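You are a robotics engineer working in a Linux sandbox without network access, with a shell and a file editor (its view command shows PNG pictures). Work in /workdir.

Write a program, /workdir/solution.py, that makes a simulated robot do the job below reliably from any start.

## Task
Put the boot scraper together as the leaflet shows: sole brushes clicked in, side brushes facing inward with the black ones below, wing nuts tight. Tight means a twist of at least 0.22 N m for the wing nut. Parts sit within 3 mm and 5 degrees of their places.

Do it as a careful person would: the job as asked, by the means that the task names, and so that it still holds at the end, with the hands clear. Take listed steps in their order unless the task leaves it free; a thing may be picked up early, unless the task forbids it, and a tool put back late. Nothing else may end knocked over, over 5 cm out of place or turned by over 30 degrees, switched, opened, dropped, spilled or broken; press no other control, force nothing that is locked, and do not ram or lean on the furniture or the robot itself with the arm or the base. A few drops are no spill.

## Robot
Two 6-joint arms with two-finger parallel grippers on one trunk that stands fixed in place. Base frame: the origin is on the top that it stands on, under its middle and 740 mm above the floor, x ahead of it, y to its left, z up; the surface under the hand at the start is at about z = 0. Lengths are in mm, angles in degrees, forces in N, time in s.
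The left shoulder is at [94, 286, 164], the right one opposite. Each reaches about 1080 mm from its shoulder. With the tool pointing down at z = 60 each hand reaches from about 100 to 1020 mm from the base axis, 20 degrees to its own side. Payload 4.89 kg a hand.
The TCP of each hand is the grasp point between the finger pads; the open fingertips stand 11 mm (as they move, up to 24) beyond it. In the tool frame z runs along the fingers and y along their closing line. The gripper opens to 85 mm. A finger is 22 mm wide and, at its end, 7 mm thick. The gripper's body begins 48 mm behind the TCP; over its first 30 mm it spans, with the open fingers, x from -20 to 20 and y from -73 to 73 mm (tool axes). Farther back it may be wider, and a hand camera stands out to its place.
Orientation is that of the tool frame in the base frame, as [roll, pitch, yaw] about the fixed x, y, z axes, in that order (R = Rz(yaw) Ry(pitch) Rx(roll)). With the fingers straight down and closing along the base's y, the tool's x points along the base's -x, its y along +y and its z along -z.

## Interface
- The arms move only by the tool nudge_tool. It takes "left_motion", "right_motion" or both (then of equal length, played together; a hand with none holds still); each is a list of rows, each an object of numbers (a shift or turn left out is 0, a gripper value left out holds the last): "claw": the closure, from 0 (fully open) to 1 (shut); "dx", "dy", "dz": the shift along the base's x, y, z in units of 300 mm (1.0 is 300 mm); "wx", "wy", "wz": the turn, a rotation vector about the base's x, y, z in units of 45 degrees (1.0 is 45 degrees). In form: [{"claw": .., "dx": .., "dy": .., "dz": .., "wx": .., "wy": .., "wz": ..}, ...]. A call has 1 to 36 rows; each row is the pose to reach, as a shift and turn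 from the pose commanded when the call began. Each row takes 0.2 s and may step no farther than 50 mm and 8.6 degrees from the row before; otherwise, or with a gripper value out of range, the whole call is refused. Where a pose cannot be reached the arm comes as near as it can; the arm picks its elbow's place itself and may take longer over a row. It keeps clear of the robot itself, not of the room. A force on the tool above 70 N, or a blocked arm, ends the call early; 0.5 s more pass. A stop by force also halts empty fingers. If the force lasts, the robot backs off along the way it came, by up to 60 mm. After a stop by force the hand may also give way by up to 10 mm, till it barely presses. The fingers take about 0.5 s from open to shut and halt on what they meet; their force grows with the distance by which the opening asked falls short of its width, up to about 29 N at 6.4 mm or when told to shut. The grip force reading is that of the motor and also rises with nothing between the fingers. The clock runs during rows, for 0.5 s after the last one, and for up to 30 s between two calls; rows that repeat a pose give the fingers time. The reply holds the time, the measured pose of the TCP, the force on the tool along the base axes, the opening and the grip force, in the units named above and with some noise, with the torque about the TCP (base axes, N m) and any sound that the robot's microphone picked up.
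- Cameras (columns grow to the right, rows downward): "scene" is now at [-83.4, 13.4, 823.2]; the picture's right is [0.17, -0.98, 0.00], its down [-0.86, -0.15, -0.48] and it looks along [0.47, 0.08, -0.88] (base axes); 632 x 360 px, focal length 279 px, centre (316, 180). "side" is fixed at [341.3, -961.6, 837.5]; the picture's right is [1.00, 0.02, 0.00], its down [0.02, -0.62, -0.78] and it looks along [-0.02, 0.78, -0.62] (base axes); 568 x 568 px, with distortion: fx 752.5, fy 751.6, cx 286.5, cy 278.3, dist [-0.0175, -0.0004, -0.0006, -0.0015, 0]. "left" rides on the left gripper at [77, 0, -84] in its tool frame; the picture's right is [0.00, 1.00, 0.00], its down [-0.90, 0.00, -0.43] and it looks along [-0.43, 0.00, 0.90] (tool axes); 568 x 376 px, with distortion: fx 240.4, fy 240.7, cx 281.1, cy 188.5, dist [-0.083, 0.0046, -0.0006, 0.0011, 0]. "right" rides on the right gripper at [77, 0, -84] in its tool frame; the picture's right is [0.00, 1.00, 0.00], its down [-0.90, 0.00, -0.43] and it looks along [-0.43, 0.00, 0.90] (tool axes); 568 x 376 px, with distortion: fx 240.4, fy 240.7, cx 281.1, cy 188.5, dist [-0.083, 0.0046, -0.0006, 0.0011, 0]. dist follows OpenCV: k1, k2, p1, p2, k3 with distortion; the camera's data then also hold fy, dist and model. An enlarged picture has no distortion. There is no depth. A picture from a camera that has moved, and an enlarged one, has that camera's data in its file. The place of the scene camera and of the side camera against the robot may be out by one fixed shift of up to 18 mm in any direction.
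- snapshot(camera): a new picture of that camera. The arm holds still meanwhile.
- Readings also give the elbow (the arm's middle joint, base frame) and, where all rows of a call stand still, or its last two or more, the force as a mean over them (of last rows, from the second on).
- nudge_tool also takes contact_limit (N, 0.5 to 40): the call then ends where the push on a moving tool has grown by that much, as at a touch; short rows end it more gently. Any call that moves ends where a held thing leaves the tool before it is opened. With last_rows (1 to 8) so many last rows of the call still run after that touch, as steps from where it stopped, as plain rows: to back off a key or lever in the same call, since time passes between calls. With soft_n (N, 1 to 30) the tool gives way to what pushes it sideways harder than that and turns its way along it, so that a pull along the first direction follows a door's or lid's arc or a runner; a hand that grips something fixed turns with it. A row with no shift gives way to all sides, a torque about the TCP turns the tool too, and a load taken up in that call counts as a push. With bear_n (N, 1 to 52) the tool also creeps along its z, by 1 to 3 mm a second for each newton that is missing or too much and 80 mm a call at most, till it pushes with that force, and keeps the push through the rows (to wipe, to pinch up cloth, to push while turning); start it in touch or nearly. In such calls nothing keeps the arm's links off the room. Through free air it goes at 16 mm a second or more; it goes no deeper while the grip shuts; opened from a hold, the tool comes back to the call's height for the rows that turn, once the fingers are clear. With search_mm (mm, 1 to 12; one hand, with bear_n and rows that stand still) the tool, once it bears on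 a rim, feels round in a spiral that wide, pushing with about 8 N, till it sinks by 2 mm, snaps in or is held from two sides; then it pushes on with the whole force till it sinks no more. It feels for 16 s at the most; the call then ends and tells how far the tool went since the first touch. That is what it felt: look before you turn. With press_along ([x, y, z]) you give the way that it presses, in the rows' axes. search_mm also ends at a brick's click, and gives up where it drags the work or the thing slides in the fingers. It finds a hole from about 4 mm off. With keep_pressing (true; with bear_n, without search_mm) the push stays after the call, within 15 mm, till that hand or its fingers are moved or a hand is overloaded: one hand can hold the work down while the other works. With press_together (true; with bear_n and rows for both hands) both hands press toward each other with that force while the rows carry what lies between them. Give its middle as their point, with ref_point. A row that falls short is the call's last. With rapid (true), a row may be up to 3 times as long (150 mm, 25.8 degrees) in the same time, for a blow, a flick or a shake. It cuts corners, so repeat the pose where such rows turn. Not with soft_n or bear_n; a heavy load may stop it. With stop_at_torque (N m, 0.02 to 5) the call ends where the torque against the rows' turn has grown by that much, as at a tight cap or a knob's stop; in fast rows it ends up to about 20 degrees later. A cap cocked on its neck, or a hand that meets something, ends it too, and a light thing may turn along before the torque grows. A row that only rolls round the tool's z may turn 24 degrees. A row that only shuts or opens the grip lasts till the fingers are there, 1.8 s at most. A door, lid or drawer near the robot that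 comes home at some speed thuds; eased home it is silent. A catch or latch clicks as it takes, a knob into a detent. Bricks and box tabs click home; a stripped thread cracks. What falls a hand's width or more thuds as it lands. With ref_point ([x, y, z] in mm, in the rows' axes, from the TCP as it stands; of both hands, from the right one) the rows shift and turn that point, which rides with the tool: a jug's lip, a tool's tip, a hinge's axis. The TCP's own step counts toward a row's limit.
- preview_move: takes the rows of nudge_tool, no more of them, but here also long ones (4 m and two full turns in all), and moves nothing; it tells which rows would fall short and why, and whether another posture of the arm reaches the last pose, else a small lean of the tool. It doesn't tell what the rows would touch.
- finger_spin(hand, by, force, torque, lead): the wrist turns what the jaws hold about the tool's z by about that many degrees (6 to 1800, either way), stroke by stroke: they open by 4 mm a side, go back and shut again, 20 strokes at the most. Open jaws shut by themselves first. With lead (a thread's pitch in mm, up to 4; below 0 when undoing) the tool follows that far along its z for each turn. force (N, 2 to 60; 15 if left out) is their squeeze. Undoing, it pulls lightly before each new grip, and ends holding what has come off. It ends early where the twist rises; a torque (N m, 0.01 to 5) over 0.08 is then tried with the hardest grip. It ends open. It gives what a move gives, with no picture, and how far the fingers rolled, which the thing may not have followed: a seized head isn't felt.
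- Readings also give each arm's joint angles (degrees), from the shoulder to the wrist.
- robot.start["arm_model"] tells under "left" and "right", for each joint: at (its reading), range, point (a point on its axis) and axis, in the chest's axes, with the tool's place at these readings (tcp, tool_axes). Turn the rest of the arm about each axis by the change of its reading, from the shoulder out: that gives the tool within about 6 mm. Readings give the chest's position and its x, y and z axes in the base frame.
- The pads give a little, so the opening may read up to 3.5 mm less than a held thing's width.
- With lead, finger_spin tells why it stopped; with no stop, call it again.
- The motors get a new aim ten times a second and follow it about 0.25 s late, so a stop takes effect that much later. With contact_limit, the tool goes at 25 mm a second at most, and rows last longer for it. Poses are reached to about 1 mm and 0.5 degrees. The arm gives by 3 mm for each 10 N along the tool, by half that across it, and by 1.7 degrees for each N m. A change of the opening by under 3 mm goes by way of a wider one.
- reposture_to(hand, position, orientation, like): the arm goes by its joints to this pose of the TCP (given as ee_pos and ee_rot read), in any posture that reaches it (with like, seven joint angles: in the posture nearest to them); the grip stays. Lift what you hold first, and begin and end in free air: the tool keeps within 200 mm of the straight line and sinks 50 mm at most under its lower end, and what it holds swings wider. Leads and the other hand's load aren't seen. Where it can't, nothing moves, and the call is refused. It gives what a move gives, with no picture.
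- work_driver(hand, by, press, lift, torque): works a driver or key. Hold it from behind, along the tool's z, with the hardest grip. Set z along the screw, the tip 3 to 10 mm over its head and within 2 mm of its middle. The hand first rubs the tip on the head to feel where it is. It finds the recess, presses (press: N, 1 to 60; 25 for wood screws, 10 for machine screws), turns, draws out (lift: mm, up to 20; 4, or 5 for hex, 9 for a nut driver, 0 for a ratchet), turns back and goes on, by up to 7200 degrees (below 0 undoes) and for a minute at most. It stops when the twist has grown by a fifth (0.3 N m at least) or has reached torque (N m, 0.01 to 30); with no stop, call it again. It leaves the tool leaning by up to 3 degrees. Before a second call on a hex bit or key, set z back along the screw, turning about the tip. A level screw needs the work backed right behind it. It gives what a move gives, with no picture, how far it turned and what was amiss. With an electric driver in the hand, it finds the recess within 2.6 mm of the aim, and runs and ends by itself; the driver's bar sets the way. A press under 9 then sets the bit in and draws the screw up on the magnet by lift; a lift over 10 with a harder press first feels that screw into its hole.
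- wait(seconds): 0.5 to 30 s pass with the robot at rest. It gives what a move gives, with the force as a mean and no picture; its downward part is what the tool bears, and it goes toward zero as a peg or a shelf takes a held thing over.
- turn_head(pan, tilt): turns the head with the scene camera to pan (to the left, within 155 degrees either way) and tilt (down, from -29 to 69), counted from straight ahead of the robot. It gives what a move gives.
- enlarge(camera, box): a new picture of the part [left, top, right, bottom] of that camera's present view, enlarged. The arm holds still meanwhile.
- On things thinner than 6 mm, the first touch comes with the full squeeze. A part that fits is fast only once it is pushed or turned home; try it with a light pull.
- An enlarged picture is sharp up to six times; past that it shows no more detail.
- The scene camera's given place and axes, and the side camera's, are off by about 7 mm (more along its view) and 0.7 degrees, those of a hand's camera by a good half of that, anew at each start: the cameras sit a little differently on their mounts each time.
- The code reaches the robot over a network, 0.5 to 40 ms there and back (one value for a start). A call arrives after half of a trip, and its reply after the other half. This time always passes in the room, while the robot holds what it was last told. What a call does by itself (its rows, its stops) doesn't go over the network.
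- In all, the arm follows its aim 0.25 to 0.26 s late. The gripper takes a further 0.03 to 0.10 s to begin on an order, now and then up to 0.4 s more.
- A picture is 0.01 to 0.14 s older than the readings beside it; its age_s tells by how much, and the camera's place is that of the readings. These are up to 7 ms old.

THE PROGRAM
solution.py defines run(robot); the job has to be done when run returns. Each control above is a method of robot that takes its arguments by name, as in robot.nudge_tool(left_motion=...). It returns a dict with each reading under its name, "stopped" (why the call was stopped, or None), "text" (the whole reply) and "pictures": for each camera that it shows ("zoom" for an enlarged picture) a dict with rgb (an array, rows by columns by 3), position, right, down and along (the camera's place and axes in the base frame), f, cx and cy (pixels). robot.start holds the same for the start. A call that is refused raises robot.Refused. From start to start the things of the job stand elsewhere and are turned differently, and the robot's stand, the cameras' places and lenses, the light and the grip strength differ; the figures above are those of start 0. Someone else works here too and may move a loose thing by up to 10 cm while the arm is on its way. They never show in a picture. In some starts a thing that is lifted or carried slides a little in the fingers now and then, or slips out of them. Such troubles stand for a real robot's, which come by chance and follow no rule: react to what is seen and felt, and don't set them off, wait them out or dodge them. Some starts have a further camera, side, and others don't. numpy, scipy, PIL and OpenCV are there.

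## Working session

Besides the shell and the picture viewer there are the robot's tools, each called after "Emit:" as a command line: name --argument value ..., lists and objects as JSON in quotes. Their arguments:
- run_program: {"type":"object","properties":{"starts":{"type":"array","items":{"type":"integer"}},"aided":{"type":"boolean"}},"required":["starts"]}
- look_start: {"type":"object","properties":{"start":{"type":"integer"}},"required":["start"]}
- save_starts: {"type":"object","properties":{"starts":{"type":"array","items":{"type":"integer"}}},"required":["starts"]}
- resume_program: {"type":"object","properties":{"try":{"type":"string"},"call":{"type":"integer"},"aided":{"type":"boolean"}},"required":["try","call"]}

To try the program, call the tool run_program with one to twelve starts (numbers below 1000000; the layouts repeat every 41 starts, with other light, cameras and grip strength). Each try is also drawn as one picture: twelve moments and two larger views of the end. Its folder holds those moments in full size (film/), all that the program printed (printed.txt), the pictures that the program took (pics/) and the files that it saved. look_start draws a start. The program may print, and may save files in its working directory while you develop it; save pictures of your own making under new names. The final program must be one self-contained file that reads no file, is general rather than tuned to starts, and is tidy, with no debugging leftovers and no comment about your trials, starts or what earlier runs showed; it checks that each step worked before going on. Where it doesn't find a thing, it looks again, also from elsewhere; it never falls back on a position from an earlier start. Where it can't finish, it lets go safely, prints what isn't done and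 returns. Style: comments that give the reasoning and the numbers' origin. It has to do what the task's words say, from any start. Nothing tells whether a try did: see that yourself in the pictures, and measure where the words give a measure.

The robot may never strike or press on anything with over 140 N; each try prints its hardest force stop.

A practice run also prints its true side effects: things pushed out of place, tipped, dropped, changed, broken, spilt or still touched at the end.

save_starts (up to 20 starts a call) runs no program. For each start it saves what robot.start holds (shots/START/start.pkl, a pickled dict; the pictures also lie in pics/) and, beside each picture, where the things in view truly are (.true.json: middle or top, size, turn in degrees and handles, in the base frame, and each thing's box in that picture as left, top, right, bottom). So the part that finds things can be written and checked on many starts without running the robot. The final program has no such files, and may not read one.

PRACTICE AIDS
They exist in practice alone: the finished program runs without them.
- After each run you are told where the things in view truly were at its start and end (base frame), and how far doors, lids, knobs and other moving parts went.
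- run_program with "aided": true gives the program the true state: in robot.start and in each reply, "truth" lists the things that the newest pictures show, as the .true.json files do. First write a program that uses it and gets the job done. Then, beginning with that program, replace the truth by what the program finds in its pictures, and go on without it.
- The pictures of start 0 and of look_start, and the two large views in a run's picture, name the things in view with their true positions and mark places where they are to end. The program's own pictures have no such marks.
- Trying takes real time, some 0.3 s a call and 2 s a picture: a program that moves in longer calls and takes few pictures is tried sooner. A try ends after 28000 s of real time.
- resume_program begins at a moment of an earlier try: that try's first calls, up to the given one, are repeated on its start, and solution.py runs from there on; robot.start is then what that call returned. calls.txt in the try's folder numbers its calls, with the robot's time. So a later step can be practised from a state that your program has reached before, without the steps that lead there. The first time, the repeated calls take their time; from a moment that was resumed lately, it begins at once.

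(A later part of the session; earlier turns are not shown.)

```bash
cd /workdir; cat src/p6_find.py src/p7_fit.py src/p8_grip.py
```

```text
# ---------------------------------------------------------------- finding things by their colours

def ramp(value, low, high):
    return np.clip((value - low) / (high - low), 0, 1)


def surfaces(plan):
    """How much each cell looks like each material, 0 to 1.

    Red and blue tint against the table's, as measured: wood 0.16, -0.18; yellow bristles and brass
    0.17, -0.7; steel -0.05, 0.16; paper -0.04, 0.12; the base -0.26, 0.05; red bristles 0.2 to
    0.7, -0.2. Bristles that are black or red are also darker than any shadow.
    """
    bare = plan.tint[plan.seen & (norm(plan.tint[..., :2]) < 0.08) & (plan.tint[..., 2] > -1.2)]
    here = np.median(bare, 0) if len(bare) > 0.1 * plan.seen.size else 0  # the light differs from place to place
    red, blue, light = np.moveaxis((plan.tint - here) * ~plan.glare[..., None], -1, 0)
    dark, golden, green = ramp(light, -0.8, -1.15), ramp(blue, -0.3, -0.45), ramp(red, -0.12, -0.19)
    table = ramp(np.hypot(red, blue), 0.09, 0.045) * ramp(light, -1.6, -1.2)
    return {"table": table,
            "green": green * ramp(blue, 0.2, 0.14),
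            "ground": np.maximum(table, green),
            "gap": 0.4 + 0.6 * np.maximum(table, green),  # may hold a neighbour's side, seen at a slant
            "grey": ramp(blue - red, 0.05, 0.14) * (1 - green) * ramp(light, -1.3, -1.0),
            "wood": ramp(red, 0.06, 0.11) * ramp(red, 0.32, 0.26) * (1 - golden) * ramp(light, -1.4, -1.0),
            "golden": golden * ramp(red, 0.42, 0.3),
            "black": dark * ramp(red, 0.15, 0.06) * (1 - green),
            "red": dark * ramp(red, 0.06, 0.16) * ramp(blue, -0.6, -0.4),
            "filled": 1 - table}


def grid(xs, ys):
    return np.array(list(itertools.product(xs, ys)), float)


def spread(half, count):
    return np.linspace(-half, half, count)


def ring(radius, count=12):
    return radius * heading(np.arange(count) * 360 / count)


def frame(half_length, half_width, count):
    return np.r_[grid(spread(half_length, count), (-half_width, half_width)),
                 grid((-half_length, half_length), spread(half_width * 0.6, count))]


def side_brush_pattern(bristles):
    return 24, 360, [(bristles, grid(spread(68, 9), (4, 13, 22))), ("wood", grid(spread(74, 8), (-23, -13, -4))),
                     ("gap", np.r_[grid((-85, 85), (-20, -6, 10)), grid(spread(60, 4), (-34, 34))])]


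# For each kind: the height at which it is looked for, the turn after which it looks the same, and
# the places in its own frame that have to show a certain material.
PATTERNS = {
    BASE: (13, 180, [("green", frame(115, 94, 7)), ("filled", grid(spread(90, 4), spread(70, 4))),
                     ("table", frame(129, 107, 7))]),
    BLACK: side_brush_pattern("black"),
    YELLOW: side_brush_pattern("golden"),
    SOLE: (28, 180, [("red", grid(spread(57, 9), (-12, 0, 12))), ("gap", frame(74, 26, 4))]),
    BAR: (42, 180, [("grey", grid(spread(62, 14), (0,))), ("ground", grid(spread(55, 5), (-13,))),
                    ("ground", grid(spread(55, 5), (13,))), ("ground", grid((-72, 72, -80, 80), (0,)))]),
    NUT: (13, 180, [("golden", ring(5.5, 8)), ("golden", grid((-16, -12, 12, 16), (0,))),
                    ("ground", np.r_[grid((-16, 16), (-10, 10)), grid((0,), (-15, 15)), grid((-28, 28), (0,))])]),
    SLEEVE: (28, 0, [("grey", ring(6.5)), ("ground", ring(14))]),
}
# A match is the product of a pattern's shares. Below these, other things can match as well as parts.
SURE_MATCH = {BASE: 0.55, BLACK: 0.5, YELLOW: 0.5, SOLE: 0.65, BAR: 0.8, NUT: 0.68, SLEEVE: 0.88}
LEAST_MATCH = 0.3


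def find(kind, pictures, centre, reach, taken, z=0.0):
    """Things of a kind with their middle within reach of a point, to a few mm, the best first.

    Places inside the boxes of taken are left out.
    """
    height, period, pattern = PATTERNS[kind]
    cell = float(np.clip(kind.width / 12, 1.5, 4))
    half = reach + 0.8 * kind.length + 20
    plan = Plan(pictures, centre - half, centre + half, z + height, cell)
    looks = {name: np.where(plan.seen, look, 0.3).astype(np.float32) for name, look in surfaces(plan).items()}

    def match(places, yaws):
        """The score at each place for each yaw."""
        scores = 1.0
        for name, points in pattern:
            at = (places[:, None, None] + points @ about_z(yaws)[:, :2, :2].swapaxes(1, 2) - plan.low) / cell
            shares = cv2.remap(looks[name], at.reshape(len(places), -1, 2).astype(np.float32),
                               None, cv2.INTER_LINEAR)
            scores = scores * shares.reshape(at.shape[:-1]).mean(-1)
        return scores

    size = int(min(kind.width, 100) / cell) | 1
    likely = (cv2.blur(looks[pattern[0][0]] * plan.seen, (size, size)) > 0.12) & (norm(plan.xy - centre) < reach)
    if kind in (SLEEVE, BAR):  # steel parts stand in the open, unlike the like-coloured paper
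        likely &= cv2.blur(looks["ground"], (3 * size, 3 * size)) > 0.45
    if kind is BAR:
        likely &= looks["grey"] > 0.6
    spacing = 1 if kind is SLEEVE else 2
    places = plan.xy[::spacing, ::spacing][likely[::spacing, ::spacing]]
    places = places[box_distance(on_table(places) + height * UP / 4, taken) > 0]
    yaw_step = 300 * spacing * cell / 2.5 / kind.length
    yaws = np.arange(0, period or 1, yaw_step)
    if not len(places):
        return []
    scores = np.concatenate([match(chunk, yaws) for chunk in np.array_split(places, len(places) // 500 + 1)])
    found = []
    while scores.max() > LEAST_MATCH / 2 and len(found) < 8:
        place, yaw = np.unravel_index(scores.argmax(), scores.shape)
        near = places[place] + grid(spread(4 * cell, 13), spread(4 * cell, 13))
        turns = yaws[yaw] + spread(yaw_step, 9) * bool(period)
        fine = match(near, turns)
        weights = np.maximum(fine - 0.93 * fine.max(), 0)  # the middle of a flat top
        thing = Thing(kind, weights.sum(1) @ near / weights.sum(), weights.sum(0) @ turns / weights.sum(),
                      z, float(fine.max()))
        scores[box_distance(on_table(places), [thing.box()]) < kind.width / 2] = 0
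        scores[place] = 0
        found.append(thing)
    return sorted((thing for thing in found if thing.score > LEAST_MATCH), key=lambda thing: -thing.score)


def easels(plan):
    """Wedges for the leaflets, which lean back on easels that reach to the table's far edge."""
    far = plan.xy[..., 0].max()
    paper = (plan.tint[..., 1] - plan.tint[..., 0] > 0.085) & (plan.xy[..., 0] > far - 260)
    paper[:, -1] = paper[0] = True  # closes the printed figures that the plan's border cuts
    wedges = []
    for patch in plan.patches(ndimage.binary_fill_holes(paper), 60, 10000):
        rows = np.unique(patch[:, 1])
        fronts = np.array([patch[patch[:, 1] == y, 0].min() for y in rows])
        at_front = fronts < np.percentile(fronts, 20) + 25  # farther back, the sheet hides more than it covers
        rows, fronts = rows[at_front], fronts[at_front]
        slope = theilslopes(fronts, rows)[0] if np.ptp(rows) > 300 else 0.0
        yaw = -np.degrees(np.arctan(slope))
        # The sheet is 420 wide and rises 265 over 193; the plan may end before its right side does.
        right, left = min(rows.min(), rows.max() - 420), rows.max()
        front = np.array([np.median(fronts - slope * rows) + slope * (left + right) / 2, (left + right) / 2])
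        wedges.append(box(front + (193 / 2 - plan.cell) * heading(yaw), yaw, 193, left - right + 6, 265, wedge=True))
        wedges.append(box(front + 220 * heading(yaw), yaw, 60, left - right + 6, 265))
    return wedges


def clutter(plan, known):
    """Boxes round the other strongly coloured things, taken to be as high as the highest part."""
    other = (norm(plan.tint[..., :2]) > 0.2) | (plan.tint[..., 2] < -1.5)
    patches = [patch for patch in plan.patches(other, 5, 100)
               if np.median(box_distance(on_table(patch), known)) > 12 and patch[:, 0].min() < plan.xy[..., 0].max() - 180]
    shapes = [cv2.minAreaRect(patch.astype(np.float32)) for patch in patches]
    return [box(middle, yaw, size[0] + 4, size[1] + 4, 42) for middle, size, yaw in shapes]


def sort_out(candidates, wanted):
    """The likeliest things that don't overlap, the big ones first, as many as are wanted of a kind."""
    kept = []
    for thing in sorted(candidates, key=lambda thing: -thing.score - thing.kind.width / 100):
        free = all(box_distance(on_table(thing.xy), [other.box()]) > thing.kind.width / 3
                   for other in kept if other.kind is not BASE or thing.z == 0)
        if free and sum(other.kind is thing.kind for other in kept) < wanted.get(thing.kind, 0):
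            kept.append(thing)
    return kept


# ---------------------------------------------------------------- measuring things by their edges

def line_edge(start, end, z, count, weight=1.0, foot=None):
    """Rows of x, y, z, z of the foot, outward normal and weight; the outside is on the right.

    An edge with a foot is an outline: seen from its outside, it lies at the foot of the upright face.
    """
    along = np.subtract(end, start)
    normal = np.array([along[1], -along[0]]) / norm(along)
    rest = [z, z if foot is None else foot, *normal, weight / count]
    return np.c_[np.linspace(start, end, count), np.tile(rest, (count, 1))]


def round_edge(centre, radius, z, weight=1.0, foot=None, angles=np.arange(0, 360, 10)):
    rest = np.ones((len(angles), 1))
    return np.c_[centre + radius * heading(angles), z * rest, (z if foot is None else foot) * rest,
                 heading(angles), weight / len(angles) * rest]


def both_ends(edges):
    """The edges, and the same turned by half a turn."""
    return np.r_[edges, edges * [-1, -1, 1, 1, -1, -1, 1]]


@dataclass(frozen=True, eq=False)
class Outline:
    """Edges of a thing. inside tells which way the tints change on entering it, if that is known."""
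    edges: np.ndarray
    inside: tuple = None
    blur: float = 0.25


HUB_ANGLES = np.r_[25:156:10]
SIDE_BRUSH_OUTLINE = Outline(np.r_[round_edge((-50, -13.5), 5, 26), round_edge((50, -13.5), 5, 26),
                                   line_edge((-70, -0.5), (70, -0.5), 26, 30, 0.5)], blur=0.5)
OUTLINES = {
    BLACK: SIDE_BRUSH_OUTLINE,
    YELLOW: SIDE_BRUSH_OUTLINE,
    SOLE: Outline(both_ends(np.r_[line_edge((65, -15), (65, 15), 16, 25, foot=0),
                                  line_edge((-55, -18), (62, -18), 16, 40, foot=0)]), (1, -0.7, 0), 0.5),
    BAR: Outline(both_ends(np.r_[line_edge((65, -2), (65, 2), 42, 9, 0.5),
                                 line_edge((-60, -2.8), (60, -2.8), 42, 40)]), (-1, 1, 0), 0.4),
    SLEEVE: Outline(np.r_[round_edge((0, 0), 8.9, 28), round_edge((0, 0), 4.6, 28, 0.6)]),
    NUT: Outline(both_ends(np.r_[round_edge((0, 0), 8.4, 10.5, foot=0, angles=HUB_ANGLES),
                                 line_edge((11, -2), (17, -2), 17, 6, 0.15, foot=10),
                                 line_edge((17, 2), (11, 2), 17, 6, 0.15, foot=10)]), (0.1, -0.35, 0)),
}
TURN_REACH = {BLACK: 3, YELLOW: 3, SOLE: 3, BAR: 3, SLEEVE: 0, NUT: 8}  # by how much find can be out
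LEAST_FIT = {BLACK: 0.5, YELLOW: 0.5, SOLE: 0.25, BAR: 0.3, SLEEVE: 0.45, NUT: 0.3}  # 60 % of a usual fit
# A stud's top is a plain disc: an edge round it, and none inside.
STUD_OUTLINE = Outline(np.r_[round_edge((0, 0), 3, 0), round_edge((0, 0), 1.9, 0, -0.5),
                             round_edge((0, 0), 0.9, 0, -0.3)], blur=0.15)


def measure(picture, thing, outline, reach, turn=0.0):
    """The thing moved to where its edges fit the picture best, with the fit as its score (0 to 1).

    reach is how far to search, along and across the thing, and turn by how many degrees.
    """
    pixel = picture.pixel_size(thing.points(outline.edges[:, :3]).mean(0))
    reach = np.broadcast_to(np.asarray(reach, float), 2)
    radius = norm(outline.edges[:, :2]).max()
    step = max(1.5 * outline.blur, pixel, reach.max() / 20)
    spans, score = np.r_[reach, np.radians(turn) * radius], 0.0
    while step > 0.015:
        if step >= outline.blur / 3 or not score:
            blur = max(max(outline.blur, 0.7 * step) / pixel, 0.9)
            tint = tints(cv2.GaussianBlur(picture.rgb.astype(np.float32), (0, 0), blur) + 8)
            tint = tint * [2, 2, 1] if outline.inside is None else tint @ np.array(outline.inside)[:, None]
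            # Scaled so that a clean step of the tints by 1 gives 1, whatever the blur.
            slopes = [2.5 * blur * slope.astype(np.float32) for slope in np.gradient(tint, axis=(1, 0))]
        local, foot = outline.edges[:, :3].copy(), outline.edges[:, 3]
        normals, weights = on_table(outline.edges[:, 4:6]) @ about_z(thing.yaw).T, outline.edges[:, 6]
        facing = ((picture.place - thing.points(local)) * normals).sum(1) > 0
        local[facing, 2] = foot[facing]
        points = thing.points(local)
        pixels = picture.project(points)
        across = (picture.project(points + np.cross(UP, normals)) - pixels) @ [[0, -1], [1, 0]]
        across *= np.sign((across * (picture.project(points + normals) - pixels)).sum(1))[:, None] / norm(across)[:, None]
        # How the pixels move for a mm along, a mm across, and a turn by a mm at the radius.
        motions = [on_table(heading(thing.yaw)), on_table(heading(thing.yaw + 90)),
                   np.cross(UP, points - on_table(thing.xy)) / radius]
        moves = np.stack([(picture.project(points + m) - picture.project(points - m)) / 2 for m in motions])
        trials = np.array(list(itertools.product(*[step * np.arange(-n, n + 1) for n in np.ceil(spans / step)])))
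        scores = []
        for chunk in np.array_split(trials, len(trials) // 4000 + 1):
            at = (pixels + np.tensordot(chunk, moves, 1)).astype(np.float32)
            change = sum(cv2.remap(slope, at, None, cv2.INTER_LINEAR).reshape(*at.shape[:2], -1)
                         * across[:, axis, None].astype(np.float32) for axis, slope in enumerate(slopes))
            change = norm(change) if outline.inside is None else np.maximum(-change[..., 0], 0)
            scores.append(change / (change + 0.1) @ (weights * picture.shows(points)))
        scores = np.concatenate(scores)
        best, score = trials[scores.argmax()], scores.max() / max(weights[weights > 0].sum(), 1e-9) + 1e-9
        thing = replace(thing, xy=thing.points([*best[:2], 0])[:2], yaw=thing.yaw + np.degrees(best[2] / radius))
        spans, step = np.minimum(spans, step), step / 3
    return replace(thing, score=float(score))



@dataclass
class Sighting:
    """Where the top of a stud shows in a picture."""
    picture: Picture
    index: int
    pixel: np.ndarray

    def miss(self, base):
        top = stud_tops(base)[self.index]
        return (self.picture.project(top) - self.pixel) * self.picture.pixel_size(top)


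def sight_stud(picture, base, index, reach):
    top = stud_tops(base)[index]
    stud = measure(picture, Thing(BASE, top[:2], 0, top[2]), STUD_OUTLINE, reach)
    whole = picture.shows(stud.points(on_table(ring(4.5)))).all()
    # Tops fit with 0.4 and more, other things with 0.32 at most.
    return [Sighting(picture, index, picture.project(stud.points([0, 0, 0])))] if whole and stud.score > 0.35 else []


def fit_base(base, sightings, cameras=()):
    """The base where the sightings put it. Cameras that are named have their mounts fitted too."""
    def moved(change):
        for i, camera in enumerate(cameras):
            camera.mount = change[4 + 6 * i:10 + 6 * i]
        return replace(base, xy=base.xy + change[:2], yaw=base.yaw + change[2], z=base.z + change[3])

    # What to expect: a mount is out by 4 mm and half a degree, a sighting by 0.15 mm.
    leeway = np.r_[50, 50, 10, 1 if cameras else 0.01, np.tile([4, 4, 4, 0.5, 0.5, 0.5], len(cameras))]

    def misses(change):
        trial = moved(change)
        return np.concatenate([sighting.miss(trial) for sighting in sightings] + [0.15 * change / leeway])

    change = np.zeros(len(leeway))
    for loss, scale in (("soft_l1", 1.0), ("cauchy", 0.3)):
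        change = least_squares(misses, change, loss=loss, f_scale=scale, x_scale=leeway).x
    return moved(change)

# ---------------------------------------------------------------- choosing grips

GRIP_GAP = 2.0  # least gap beside the fingers and the arm on the slow way down
LOOK_RISE = 70.0  # over its grip, where the fingers clear the highest part, the hand looks at a part


@dataclass
class Grip:
    hand: Hand
    kind: Kind
    local: np.ndarray  # the hand's pose in the part's own frame
    opening: float
    width: float  # of the part between the pads
    level: np.ndarray  # local once the part has lined up with the pads
    cost: float = 0.0

    def pose(self, thing):
        """The hand's pose when the part is where the thing is."""
        tilt = about_z(thing.yaw)[:2, :2] @ self.local[3:5]
        return self.hand.arm.unwound(np.r_[thing.points(self.local[:3]), tilt, self.local[5] + thing.yaw])

    def part(self, pose):
        """Where the part is when the hand has that pose."""
        yaw = pose[5] - self.local[5]
        foot = pose[:3] - about_z(yaw) @ self.local[:3]
        return Thing(self.kind, foot[:2], yaw, foot[2])

    def load(self):
        """The part as spheres in the tool frame."""
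        spine = Thing(self.kind, np.zeros(2), 0).spine()
        return np.c_[(spine - self.local[:3]) @ tool_axes(self.local),
                     np.full(len(spine), max(self.kind.width, self.kind.height) / 2)]


def grips(hand, kind, upright):
    """Ways to hold a part. To be fitted it is held upright at its middle, else any way will do."""
    long = kind.length > 100
    yaws = ANY_YAW if kind is SLEEVE else (0, 180)
    if kind is NUT and not upright:
        yaws = (0, 180, -20, 20, 160, 200, 90, 270)  # the last two span the wings
    shifts = (0, -15, 15, -30, 30) if long and not upright else (0,)
    leans = (0,) if upright else (0, -12, 12, -24, 24, -36, 36)
    rolls = (0, -8, 8, -15, 15, -23, 23, -30, 30) if long and not upright else (0,)
    for yaw, shift, lean, roll in itertools.product(yaws, shifts, leans, rolls):
        width = kind.length if kind is NUT and yaw % 180 == 90 else kind.width
        # The fingers' lowest corner stays clear of the table, and the higher finger must get a hold.
        leaning, rolling = np.abs(np.sin(np.radians([lean, roll])))
        tips = max(kind.tips, 2.5 + 11 * leaning + (width / 2 + 8) * rolling)
        if tips + width / 2 * rolling > kind.height - 7 or (roll and abs(lean) > 12):
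            continue
        local, level = make_pose((0, 0), 0, yaw, lean, roll), make_pose((0, 0), 0, yaw, lean)
        for pose in local, level:
            pose[:3] = [shift, 0, tips + 8] - (fingertip(width) - 8) * tool_axes(pose)[:, 2]
        cost = abs(lean) + abs(shift) + 2 * abs(roll) + (kind is NUT) * abs(wrap(yaw, 180)) / 2
        for spare in (kind.opening - kind.width, 7):
            yield Grip(hand, kind, local, width + spare, width, level, cost + kind.opening - kind.width - spare)


def way_down_gap(hand, poses, opening, boxes):
    """Least gap round the arm and round the fingers on the way straight down to each pose."""
    poses = np.atleast_2d(poses)
    gaps = box_distance(from_tool(poses, finger_points(opening).reshape(-1, 3)), boxes).min(1)
    for share in (0, 0.4, 1):
        left = gaps >= GRIP_GAP
        if left.any():
            on_the_way = poses[left] + np.outer(TRAVEL_Z - poses[left, 2], lift(share))
            gaps[left] = np.minimum(gaps[left], hand.room_left(on_the_way, NOTHING, boxes, fingers=False))
    return gaps


def tightness(gap):
    return 5 * max(12 - gap, 0)


def clear_grips(hand, part, upright):
    """The grips with which the hand gets at a part where it lies and sees it, the best first."""
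    boxes, clear = hand.room.boxes(without=part), []
    options = list(grips(hand, part.kind, upright))
    for opening in {grip.opening for grip in options}:
        group = [grip for grip in options if grip.opening == opening]
        poses = np.array([grip.pose(part) for grip in group])
        sights = np.linspace(from_tool(poses, CAMERA_AT[None])[:, 0] + LOOK_RISE * UP, part.points(UP), 12)
        in_view = box_distance(sights, hand.room.furniture()).min(0) > 5
        clear += [replace(grip, cost=grip.cost + tightness(gap))
                  for grip, gap in zip(group, way_down_gap(hand, poses, opening, boxes) * in_view) if gap >= GRIP_GAP]
    return sorted(clear, key=lambda grip: grip.cost)


def fitting_gaps(hand, place, base):
    """For each yaw of the hand over the base, the gap that the arm keeps as it fits a part."""
    upright = next(grips(hand, place.kind, upright=True))
    poses = [upright.pose(place.on(base, yaw)) for yaw in ANY_YAW]
    gaps = way_down_gap(hand, poses, place.kind.opening, hand.room.furniture())
    if place.kind is NUT:  # from there, each stroke goes half a turn clockwise
        gaps = np.min([np.roll(gaps, shift) for shift in range(len(ANY_YAW) // 2 + 1)], 0)
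    return dict(zip(ANY_YAW, gaps))


def out_of_reach(hands, base, gap):
    """Whether the base has a place at which neither hand can work with that gap."""
    for place in itertools.chain(*STEPS):
        yaws = [(yaw + flip) % 360 for yaw in place.yaws for flip in (0, 180)]
        if not any(max(map(fitting_gaps(hand, place, base).get, yaws)) >= gap for hand in hands):
            return True
    return False


def best_fitting(hands, parts, places):
    """The grip, part, place and yaw with which a part is best taken straight to a place, or None."""
    base, ways = hands[0].room.base, []
    for hand in hands:
        picks = [(grip, part) for part in parts for grip in clear_grips(hand, part, upright=True)]
        for place in places if picks else ():
            gaps = fitting_gaps(hand, place, base)
            for (grip, part), yaw in itertools.product(picks, place.yaws):
                gap = gaps[(yaw + grip.local[5]) % 360]
                if gap >= GRIP_GAP:
                    turn = abs(wrap(base.yaw + yaw - part.yaw))
                    cost = grip.cost + tightness(gap) - min(gap, 60) / 6 + 6 * hand.parked + turn / 60
                    ways.append((cost, grip, part, place, yaw))
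    return min(ways, key=lambda way: way[0])[1:] if ways else None


def free_spots(room, kind):
    """Where a part could be put down in the kit's half of the table, roomy spots near the base first."""
    far, left = room.corner
    spots = [Thing(kind, xy, yaw) for xy in grid(np.arange(120, far - 90, 25), np.arange(left - 880, left - 90, 25))
             for yaw in ((0, 45, 90, 135) if kind.length > 100 else (0,))]
    gaps = box_distance([spot.spine() for spot in spots], room.boxes()).min(1) - kind.width / 2
    costs = norm([spot.xy - room.base.xy for spot in spots]) - 6 * np.minimum(gaps, 45)
    return [spots[i] for i in np.argsort(costs) if gaps[i] > 22]


def best_spot(grip, hands, places):
    """A free spot where the grip can put its part down so that it can go on to one of the places."""
    room = grip.hand.room
    spots = free_spots(room, grip.kind)
    turns = (0, 180) if grip.kind.length > 100 else range(0, 360, 45)
    for some in np.array_split(spots, len(spots) // 40 + 1):
        some = [replace(spot, yaw=spot.yaw + turn) for spot in some for turn in turns]
        gaps = way_down_gap(grip.hand, [grip.pose(spot) for spot in some], grip.opening, room.boxes()) if some else ()
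        for spot in itertools.islice((spot for spot, gap in zip(some, gaps) if gap > 12), 0, None, 3):
            way = best_fitting(hands, [spot], places) if places else None
            if (way and way[0].cost < 15) or (not places and any(clear_grips(hand, spot, True) for hand in hands)):
                return spot
    return None
```

```bash
cd /workdir; cat src/p90_look.py src/p91_handle.py
```

```text
# ---------------------------------------------------------------- looking round

# Points to look down at, as x and the distance from the table's left edge; together they cover
# all of the table that the arms sweep over. Each look takes in a circle of this radius.
STATIONS = [(520, 170), (520, 430), (225, 430), (225, 170), (225, 690), (520, 690), (520, 950), (225, 950)]
LOOK_RADIUS = 235.0


def look_down(hands, xy):
    """A wide and an enlarged picture of the table round a point, or none if no hand gets there."""
    target = np.r_[xy, 20.0]
    left_first = xy[1] > hands[0].room.corner[1] - 560
    for hand in hands if left_first else hands[::-1]:
        found = hand.viewpoint(target, 400, 300)
        if found is not None and hand.route(hand.aim, found[0]):
            hand.travel(found[0])
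            return [hand.snapshot(), hand.zoom(target + on_table(ring(190, 18)))]
    return []


def looks(hands, points):
    """Looks down at one point after the other, and yields each point with its pictures."""
    for xy in points:
        pictures = look_down(hands, xy)
        if pictures:
            yield xy, pictures


def stations(room, shift=(0, 0)):
    return [np.add((x, room.corner[1] - beside), shift) for x, beside in STATIONS]


def map_table(room, views):
    """Takes the table's corner and the easels from the views, and returns the table's plan."""
    pictures = [picture for _, pair in views for picture in pair]
    room.corner = table_corner(pictures)
    plan = Plan(pictures, (90, room.corner[1] - 1250), room.corner - 8, 0, 3.0)
    room.fixtures = easels(plan)
    return plan


def note_base(room, views, reach=LOOK_RADIUS):
    """Takes the base from the first view that surely shows it, else from the best. Tells if any did."""
    found = []
    for xy, pictures in views:
        found += find(BASE, pictures, xy, reach, room.furniture())
        if any(base.score > SURE_MATCH[BASE] for base in found):
            break
    if found:
        base = max(found, key=lambda base: base.score)
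        before = room.base or base
        room.base = replace(base, yaw=before.yaw + wrap(base.yaw - before.yaw, 180))
    return bool(found)


def note_parts(room, xy, pictures):
    """Brings the list of loose parts up to date with a view."""
    seen = [part for kind in KIT for part in find(kind, pictures, xy, LOOK_RADIUS, room.furniture() + room.scraper())]
    for part in seen:
        part.score *= 0.7 ** sum(other.kind is part.kind and norm(other.xy - part.xy) < 12 for other in room.let_downs)
    for part in room.loose:  # one that ought to show and does not gives way to the next that is found
        if norm(part.xy - xy) < 150 and pictures[0].shows(part.corners()).all():
            part.score *= 1 if any(norm(other.xy - part.xy) < 12 for other in seen) else 0.6
    wanted = {kind: count - sum(place.kind is kind for place in room.filled) for kind, count in KIT.items()}
    room.loose = sort_out(seen + room.loose, wanted)
    sure = [part.xy for part in room.loose if part.score > SURE_MATCH[part.kind]]
    room.clutter = [shape for shape in room.clutter if not sure or box_distance(on_table(np.array(sure)), [shape]).min() > 0]


def stud_views(hand):
    """Takes the hand to four poses of unlike yaw, lean and height over the base."""
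    base = hand.room.base
    for yaw, lean, z in ((-100, 0, 200), (-30, 25, 200), (30, -10, 260), (100, 13, 190)):
        # So far from the base's middle the hand has the studs' tops in the middle of its view.
        aside = CAMERA_AT[0] - (z - CAMERA_AT[2] - STUD_TOP) * np.tan(np.radians(SIGHT - lean))
        changes = np.array(list(itertools.product((0, -20, 20), (0, 50, 100), (0, 60), range(0, 360, 60))))
        poses = hand.arm.unwound([make_pose(base.xy + aside * heading(yaw + turn) + shift * heading(way),
                                            z + higher, yaw + turn, lean) for turn, shift, higher, way in changes])
        best = hand.first_clear(poses, np.abs(changes[:, :3]).sum(1))
        if best is not None and hand.route(hand.aim, poses[best]):
            hand.travel(poses[best])
            yield


def stud_pictures(hand):
    """An enlarged picture of each stud whose top is bare and in view, by its index."""
    room = hand.room
    view, pictures = hand.view(hand.pose), {}
    if hand.grip is not None:
        view.hide(hand.grip.part(hand.pose).corners(3))
    capped = [place.xy for place in room.filled if place.kind is NUT]
    for index, top in enumerate(stud_tops(room.base)):
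        if tuple(STUDS[index]) not in capped and view.shows(top + on_table(ring(6))).all():
            pictures[index] = hand.zoom([top])
    return pictures


def calibrate(hands):
    """Finds from the studs how the cameras sit and which way round the base lies. Tells if all fits."""
    room, zooms = hands[0].room, []
    for hand in hands[::-1]:
        hand.camera.mount = np.zeros(6)
        for _ in stud_views(hand):
            # The base as this very view shows it tells best where the studs are in the pictures.
            note_base(room, [(room.base.xy, [hand.snapshot()])], 130)
            zooms += [(picture, room.base, index) for index, picture in stud_pictures(hand).items()]
    # The studs stand 15 mm off the plate's middle, so they show only for the right way round.
    ways = [[sighting for picture, base, index in zooms
             for sighting in sight_stud(picture, replace(base, yaw=base.yaw + turn), 3 - index if turn else index, 12)]
            for turn in (0, 180)]
    turned = len(ways[1]) > len(ways[0])
    sightings = ways[turned]
    if len(sightings) < 12:
        return False
    room.base = fit_base(replace(room.base, yaw=room.base.yaw + 180 * turned), sightings, [hand.camera for hand in hands])
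    fitting = [sighting.picture.camera for sighting in sightings if norm(sighting.miss(room.base)) < 0.6]
    return len(fitting) > 0.8 * len(sightings) and all(fitting.count(hand.camera) >= 7 for hand in hands)


def survey(hands):
    room = hands[0].room
    first = [hand.picture_from(hand.robot.start["pictures"][hand.side]) for hand in hands]
    for picture in first:
        learn_table_tint(picture)
    room.corner = table_corner(first)
    for shift in ((0, 0), (40, -50), (-40, 50)):
        views = list(looks(hands, stations(room, shift)))
        map_table(room, views)
        if note_base(room, views) and (calibrate(hands) or calibrate(hands)):
            break
    else:
        raise Trouble("the base and its studs were not found")
    plan = map_table(room, views)  # once more, now that the cameras are known
    for view in views:
        note_parts(room, *view)
    room.clutter = clutter(plan, room.boxes())


def search(hands, kind, near=None):
    """Looks until all loose parts of a kind are known: round a point first, then everywhere."""
    room = hands[0].room
    points = [] if near is None else [near, *(near + ring(120, 3))]
    points += stations(room, 50 * heading(110 * len(room.let_downs)))
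    missing = KIT[kind] - sum(place.kind is kind for place in room.filled)
    for view in looks(hands, points):
        note_parts(room, *view)
        if sum(part.kind is kind and part.score > 0.8 * SURE_MATCH[kind] for part in room.loose) >= missing:
            return


def locate_base(hand):
    """Measures the base anew from where the hand is; it is loose, and pressing on it can shift it."""
    room = hand.room
    for reach in (4, 10, 10):
        pictures = stud_pictures(hand)
        sightings = [sighting for index, picture in pictures.items() for sighting in sight_stud(picture, room.base, index, reach)]
        for count in range(len(sightings), min(len(pictures), 2) - 1, -1) if pictures else ():
            for some in itertools.combinations(sightings, count):
                base = fit_base(room.base, some)
                if max(norm(sighting.miss(base)) for sighting in some) < 0.7:
                    room.base = base
                    return
        note_base(room, [(room.base.xy, [hand.snapshot()])], 130)
    raise BaseLost("the studs are not where they were")


def inspect(hand, part):
    """A part measured from close by. Its yaw stays near the old one if it looks the same both ways."""
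    kind, room = part.kind, hand.room
    picture = hand.zoom(part.corners(24))
    found = find(kind, [picture], part.xy, 14, room.furniture())
    if found:
        period = PATTERNS[kind][1]
        seen = replace(found[0], yaw=part.yaw + (wrap(found[0].yaw - part.yaw, period) if period else 0))
        seen = measure(picture, seen, OUTLINES[kind], (12, 4) if kind in (BLACK, YELLOW) else 4, TURN_REACH[kind])
        if seen.score > LEAST_FIT[kind]:
            return replace(seen, score=1.0)
    raise PartLost(f"the {kind.name} is not where it was", part)

# ---------------------------------------------------------------- handling parts

def pick_up(grip, part):
    hand, room = grip.hand, grip.hand.room
    hand.travel(at_height(grip.pose(part), TRAVEL_Z), grip.opening)
    if not hand.creep(grip.pose(part) + lift(LOOK_RISE)):
        raise PartLost(f"something is in the way over the {part.kind.name}", part)
    seen = inspect(hand, part)
    room.loose = [seen if other is part else other for other in room.loose]
    pose = grip.pose(seen)
    if way_down_gap(hand, pose, grip.opening, room.boxes(without=seen))[0] <= 0:
        raise Trouble(f"the {part.kind.name} needs another grip")
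    try:
        hand.settle(pose + lift(part.kind.height + 4), 1.0)
        hand.settle(pose)
        hand.hold(1, 0)
        if abs(hand.width - grip.width) > 4:
            raise Trouble(f"the fingers did not close on the {part.kind.name}")
    except Trouble as trouble:
        hand.shunned.append(pose)
        raise PartLost(str(trouble), seen) from trouble
    room.loose = [other for other in room.loose if other is not seen]
    # The pads centre the part and line it up; only its place along them is left to chance.
    along = (hand.pose - pose)[:2] @ heading(seen.yaw + grip.local[5]) * heading(grip.local[5])
    error = np.r_[along, hand.pose[2] - pose[2], 0, 0, 0]
    hand.grip = replace(grip, local=grip.level + error)
    if not grip.local[3:5].any():
        hand.first_seen = seen_in_hand(hand)
        hand.grip.local[:2] -= hand.first_seen[0] * heading(grip.local[5])
        hand.first_seen[0] = 0
    hand.rise()


def seen_in_hand(hand):
    """Where the carried part shows, against where it is taken to be: along, across, turn and fit."""
    part = hand.grip.part(hand.pose)
    seen = measure(hand.zoom(part.corners(8)), part, OUTLINES[part.kind], (5, 3), TURN_REACH[part.kind])
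    return np.r_[(seen.xy - part.xy) @ about_z(hand.pose[5])[:2, :2], seen.yaw - part.yaw, seen.score]


def put_down(hand, places=None):
    """Puts the carried part on the table, where it can be taken up well for one of the places."""
    room = hand.room
    for _ in range(3):
        spot = best_spot(hand.grip, (hand, hand.other), places) or best_spot(hand.grip, (hand, hand.other), None)
        if spot is None:
            break
        pose = hand.grip.pose(spot)
        hand.travel(at_height(pose, TRAVEL_Z))
        if hand.creep(pose + lift(15), 4):
            hand.follow([pose + lift(height) for height in np.arange(14, -6, -1)], contact_limit=3)
        if hand.pose[2] < pose[2] + 14:
            spot = hand.grip.part(hand.pose)
            hand.let_go()
            hand.rise()
            room.loose.append(replace(spot, z=0.0, score=1.0))
            return
        room.clutter.append(spot.box())
        hand.rise()
    raise Trouble(f"there is no room to put the {hand.grip.kind.name} down")


def set_aside(hands, parts, places=None):
    """Moves the part that is easiest to get at to a better spot. Tells if any could be got at."""
    picks = [(grip, part) for part in parts for hand in hands for grip in clear_grips(hand, part, upright=False)[:1]]
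    if picks:
        grip, part = min(picks, key=lambda pick: pick[0].cost)
        pick_up(grip, part)
        put_down(grip.hand, places)
    return bool(picks)


def pull_base(hands):
    """Pulls the base by a stud, as little as will do, if the arms cannot work at all its places."""
    room = hands[0].room
    base = room.base
    for distance, stud in itertools.product((20, 32, 45, 70, 100), STUDS):
        # A pull straight away from the middle does not turn the base.
        goal = replace(base, xy=base.points([*(distance * stud / norm(stud)), 0])[:2])
        if box_distance(goal.corners(), room.furniture() + room.clutter).min() > 3 and not out_of_reach(hands, goal, 8):
            break
    else:
        raise Trouble("there is no place for the base at which the arms can work")
    swept = [replace(base, xy=xy).box() for xy in np.linspace(base.xy, goal.xy, 4)]
    in_the_way = [part for part in room.loose if box_distance(on_table(part.spine()[:, :2]), swept).min() < part.kind.width / 2 + 5]
    if in_the_way:
        room.clutter += swept
        try:
            if not set_aside(hands, in_the_way):
                raise Trouble("a part that cannot be got at lies in the way of the base")
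        finally:
            room.clutter = [shape for shape in room.clutter if shape not in swept]
        return

    # Half way up the stud the fingertips are above the soles, and the palm is above the stud's top.
    stack = [place.z + place.kind.height for place in room.filled if place.kind in (SLEEVE, BLACK, YELLOW)]
    z = max([50] + stack) + 2 + fingertip(8)
    ways = [(min(way_down_gap(hand, hand.arm.unwound([make_pose(at.points([*stud, 0]), z, yaw) for at in (base, goal)]),
                              30, room.furniture())), hand, yaw) for hand in hands for yaw in ANY_YAW]
    gap, hand, yaw = max(ways, key=lambda way: way[0])
    if gap < GRIP_GAP:
        raise Trouble("the base cannot be got at")
    hand.travel(make_pose(base.points([*stud, 0]), TRAVEL_Z, yaw), 30)
    locate_base(hand)
    if norm(room.base.xy - base.xy) < 5:
        pose = hand.arm.unwound(make_pose(room.base.points([*stud, 0]), z, yaw))
        hand.settle(at_height(pose, STUD_TOP + 30), 1.0)
        hand.settle(pose)
        hand.hold(1, 0)
        start = hand.pose
        hand.line(start + np.r_[goal.xy - base.xy, 0, 0, 0, 0], step=4, ease=True, contact_limit=25)
        hand.hold(1, 30)
        room.base = replace(room.base, xy=room.base.xy + (hand.pose - start)[:2])
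        hand.rise()
        locate_base(hand)


# ---------------------------------------------------------------- fitting parts

# Height of a part's underside just before it meets the base: fences 19, slots 33, studs 100.4.
ENTRY = {SOLE: 23.0, BAR: 36.0, **dict.fromkeys((SLEEVE, BLACK, YELLOW, NUT), STUD_TOP + 3)}
PITCH = 1.25  # of the M8 studs
TIGHT = 0.38  # N m; 0.22 is asked, a reading strays by 0.05, and the thread bears 0.9


def line_up(hand, place, yaw):
    """Takes the carried part to just above its place, and returns the pose at which it is home."""
    room = hand.room
    over = at_height(hand.grip.pose(place.on(room.base, yaw)), TRAVEL_Z)
    if place.kind in (BLACK, YELLOW):  # it would hide its own studs
        shares = np.array([1, 0.8, 0.6, 0.4, -0.6, -1])
        poses = over + np.outer(shares, np.r_[room.base.points([0, place.xy[1], 0])[:2] - over[:2], 0, 0, 0, 0])
        over = poses[hand.first_clear(poses, np.arange(len(poses))) or 0]
    hand.travel(over)
    locate_base(hand)
    home = hand.grip.pose(place.on(room.base, yaw))
    if way_down_gap(hand, home, place.kind.opening, room.furniture())[0] <= 0:
        raise Trouble("the base has moved out of this hand's reach")
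    if stride(at_height(home, TRAVEL_Z) - hand.aim) > 10:
        hand.travel(at_height(home, TRAVEL_Z))
    entry = home + lift(ENTRY[place.kind] - place.z)
    hand.settle(entry + lift(6), 1.0)
    change = seen_in_hand(hand) - hand.first_seen
    if np.abs(change[:2]).max() > 1.0 and place.kind is not SLEEVE:
        raise Trouble(f"the {place.kind.name} has slid in the fingers")
    hand.settle(entry)
    return home


def click_in(hand, home):
    """A sole brush snaps in under 8 N, or under 16 N if its ramps have to guide it."""
    hand.heard = ""
    for force in (2, 5, 10, 16):
        hand.hold(6, bear_n=force)
        if force >= 10 and "snap" in hand.heard:
            break
    if hand.pose[2] > home[2] + 2 or not hand.tug():
        return False
    hand.hold(4, bear_n=5)
    return "pop" not in hand.heard


def slide_in(hand, home):
    """Lowers a long part into its slots or over its studs. Where it catches, it is tried a little aside."""
    way = 1
    for attempt, shift in enumerate([(0, 0), (1, 0), (-1, 0), (0, 1), (0, -1), (2, 0), (-2, 0)]):
        if attempt:
            aside = about_z(home[5])[:2, :2] @ shift * 0.9 * way
            hand.settle(np.r_[home[:2] + aside, hand.pose[2] + 2.5, home[3:]])
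        # 3 N on one end would turn it in the fingers; the last edge to catch on lies 20 below the first.
        past = max(home[2], home[2] + ENTRY[hand.grip.kind] - hand.grip.part(home).z - 28)
        if hand.sink(past, 2.2) < 2 and hand.sink(home[2], 4) < 2:
            return True
        if not attempt:  # away from the end that the moment shows to bear
            way = np.sign(hand.moment[:2] @ heading(home[5] + 90)) or 1
    return False


def thread_on(hand):
    """Lowers a sleeve until the gripper's body, 48 behind the TCP, is just over the stud."""
    end = STUD_TOP - 48 + 3
    for width in (2, 3, 4):
        if hand.sink(end, 5) < 2:
            return True
        hand.hold(2, bear_n=5, search_mm=width)
    return hand.sink(end, 5) < 2


def start_nut(hand, home):
    """Sets the nut on the stud's tip and gives it half a turn, which takes up the thread."""
    hand.hold(10, bear_n=2.5)
    nut = hand.grip.part(hand.pose)
    if nut.z > STUD_TOP + 0.3:
        return False
    hand.follow([hand.grip.pose(replace(nut, yaw=nut.yaw - 22.5 * i)) for i in range(1, 9)], bear_n=3, stop_at_torque=0.3)
    return hand.tug()


def tighten(hand, first):
    """Turns the started nut down in strokes of half a turn, each from the pose first, until it is tight."""
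    for stroke in range(1, 19):
        start = first - lift(stroke * PITCH / 2)

        def turned(angle):
            return start - np.r_[0, 0, angle / 360 * PITCH, 0, 0, angle]

        hand.hold(1, 50)  # wider than the wings
        hand.follow(np.linspace(hand.aim, start, 9)[1:])
        hand.settle(start)
        hand.hold(1, 0)
        if abs(hand.width - NUT.width) > 6:
            raise Trouble("the wing nut is not between the fingers")
        hand.follow([turned(22.5 * i) for i in range(1, 9)], stop_at_torque=0.2)
        if hand.reply["stopped"]:
            twists = [0, 0]
            for angle in np.arange(start[5] - hand.pose[5] + 5, 180, 5):
                hand.follow([turned(angle)] * 4)
                twists.append(hand.moment[2])
                if np.mean(twists[-2:]) > TIGHT:
                    if stroke < 7:  # it has 6.5 mm to go, which is ten strokes
                        raise Trouble("the wing nut binds before it is down")
                    return
    raise Trouble("the wing nut does not get tight")


def fit(hand, place, yaw):
    room, kind = hand.room, place.kind
    home = line_up(hand, place, yaw)
    entry = hand.aim
    if kind is SOLE:
        done = click_in(hand, home)
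    elif kind is NUT:
        done = start_nut(hand, home)
    else:
        done = thread_on(hand) if kind is SLEEVE else slide_in(hand, home)
    if not done:
        raise Trouble(f"the {kind.name} did not go home")
    if kind is NUT:
        nut = hand.grip.part(hand.pose)
        first = make_pose(nut.xy, STUD_TOP - 0.9 + hand.grip.local[2], entry[5])
        hand.grip = None
        tighten(hand, first)
        hand.hold(1, 50)
    else:
        hand.let_go()
    room.filled.append(place)
    hand.rise()
```

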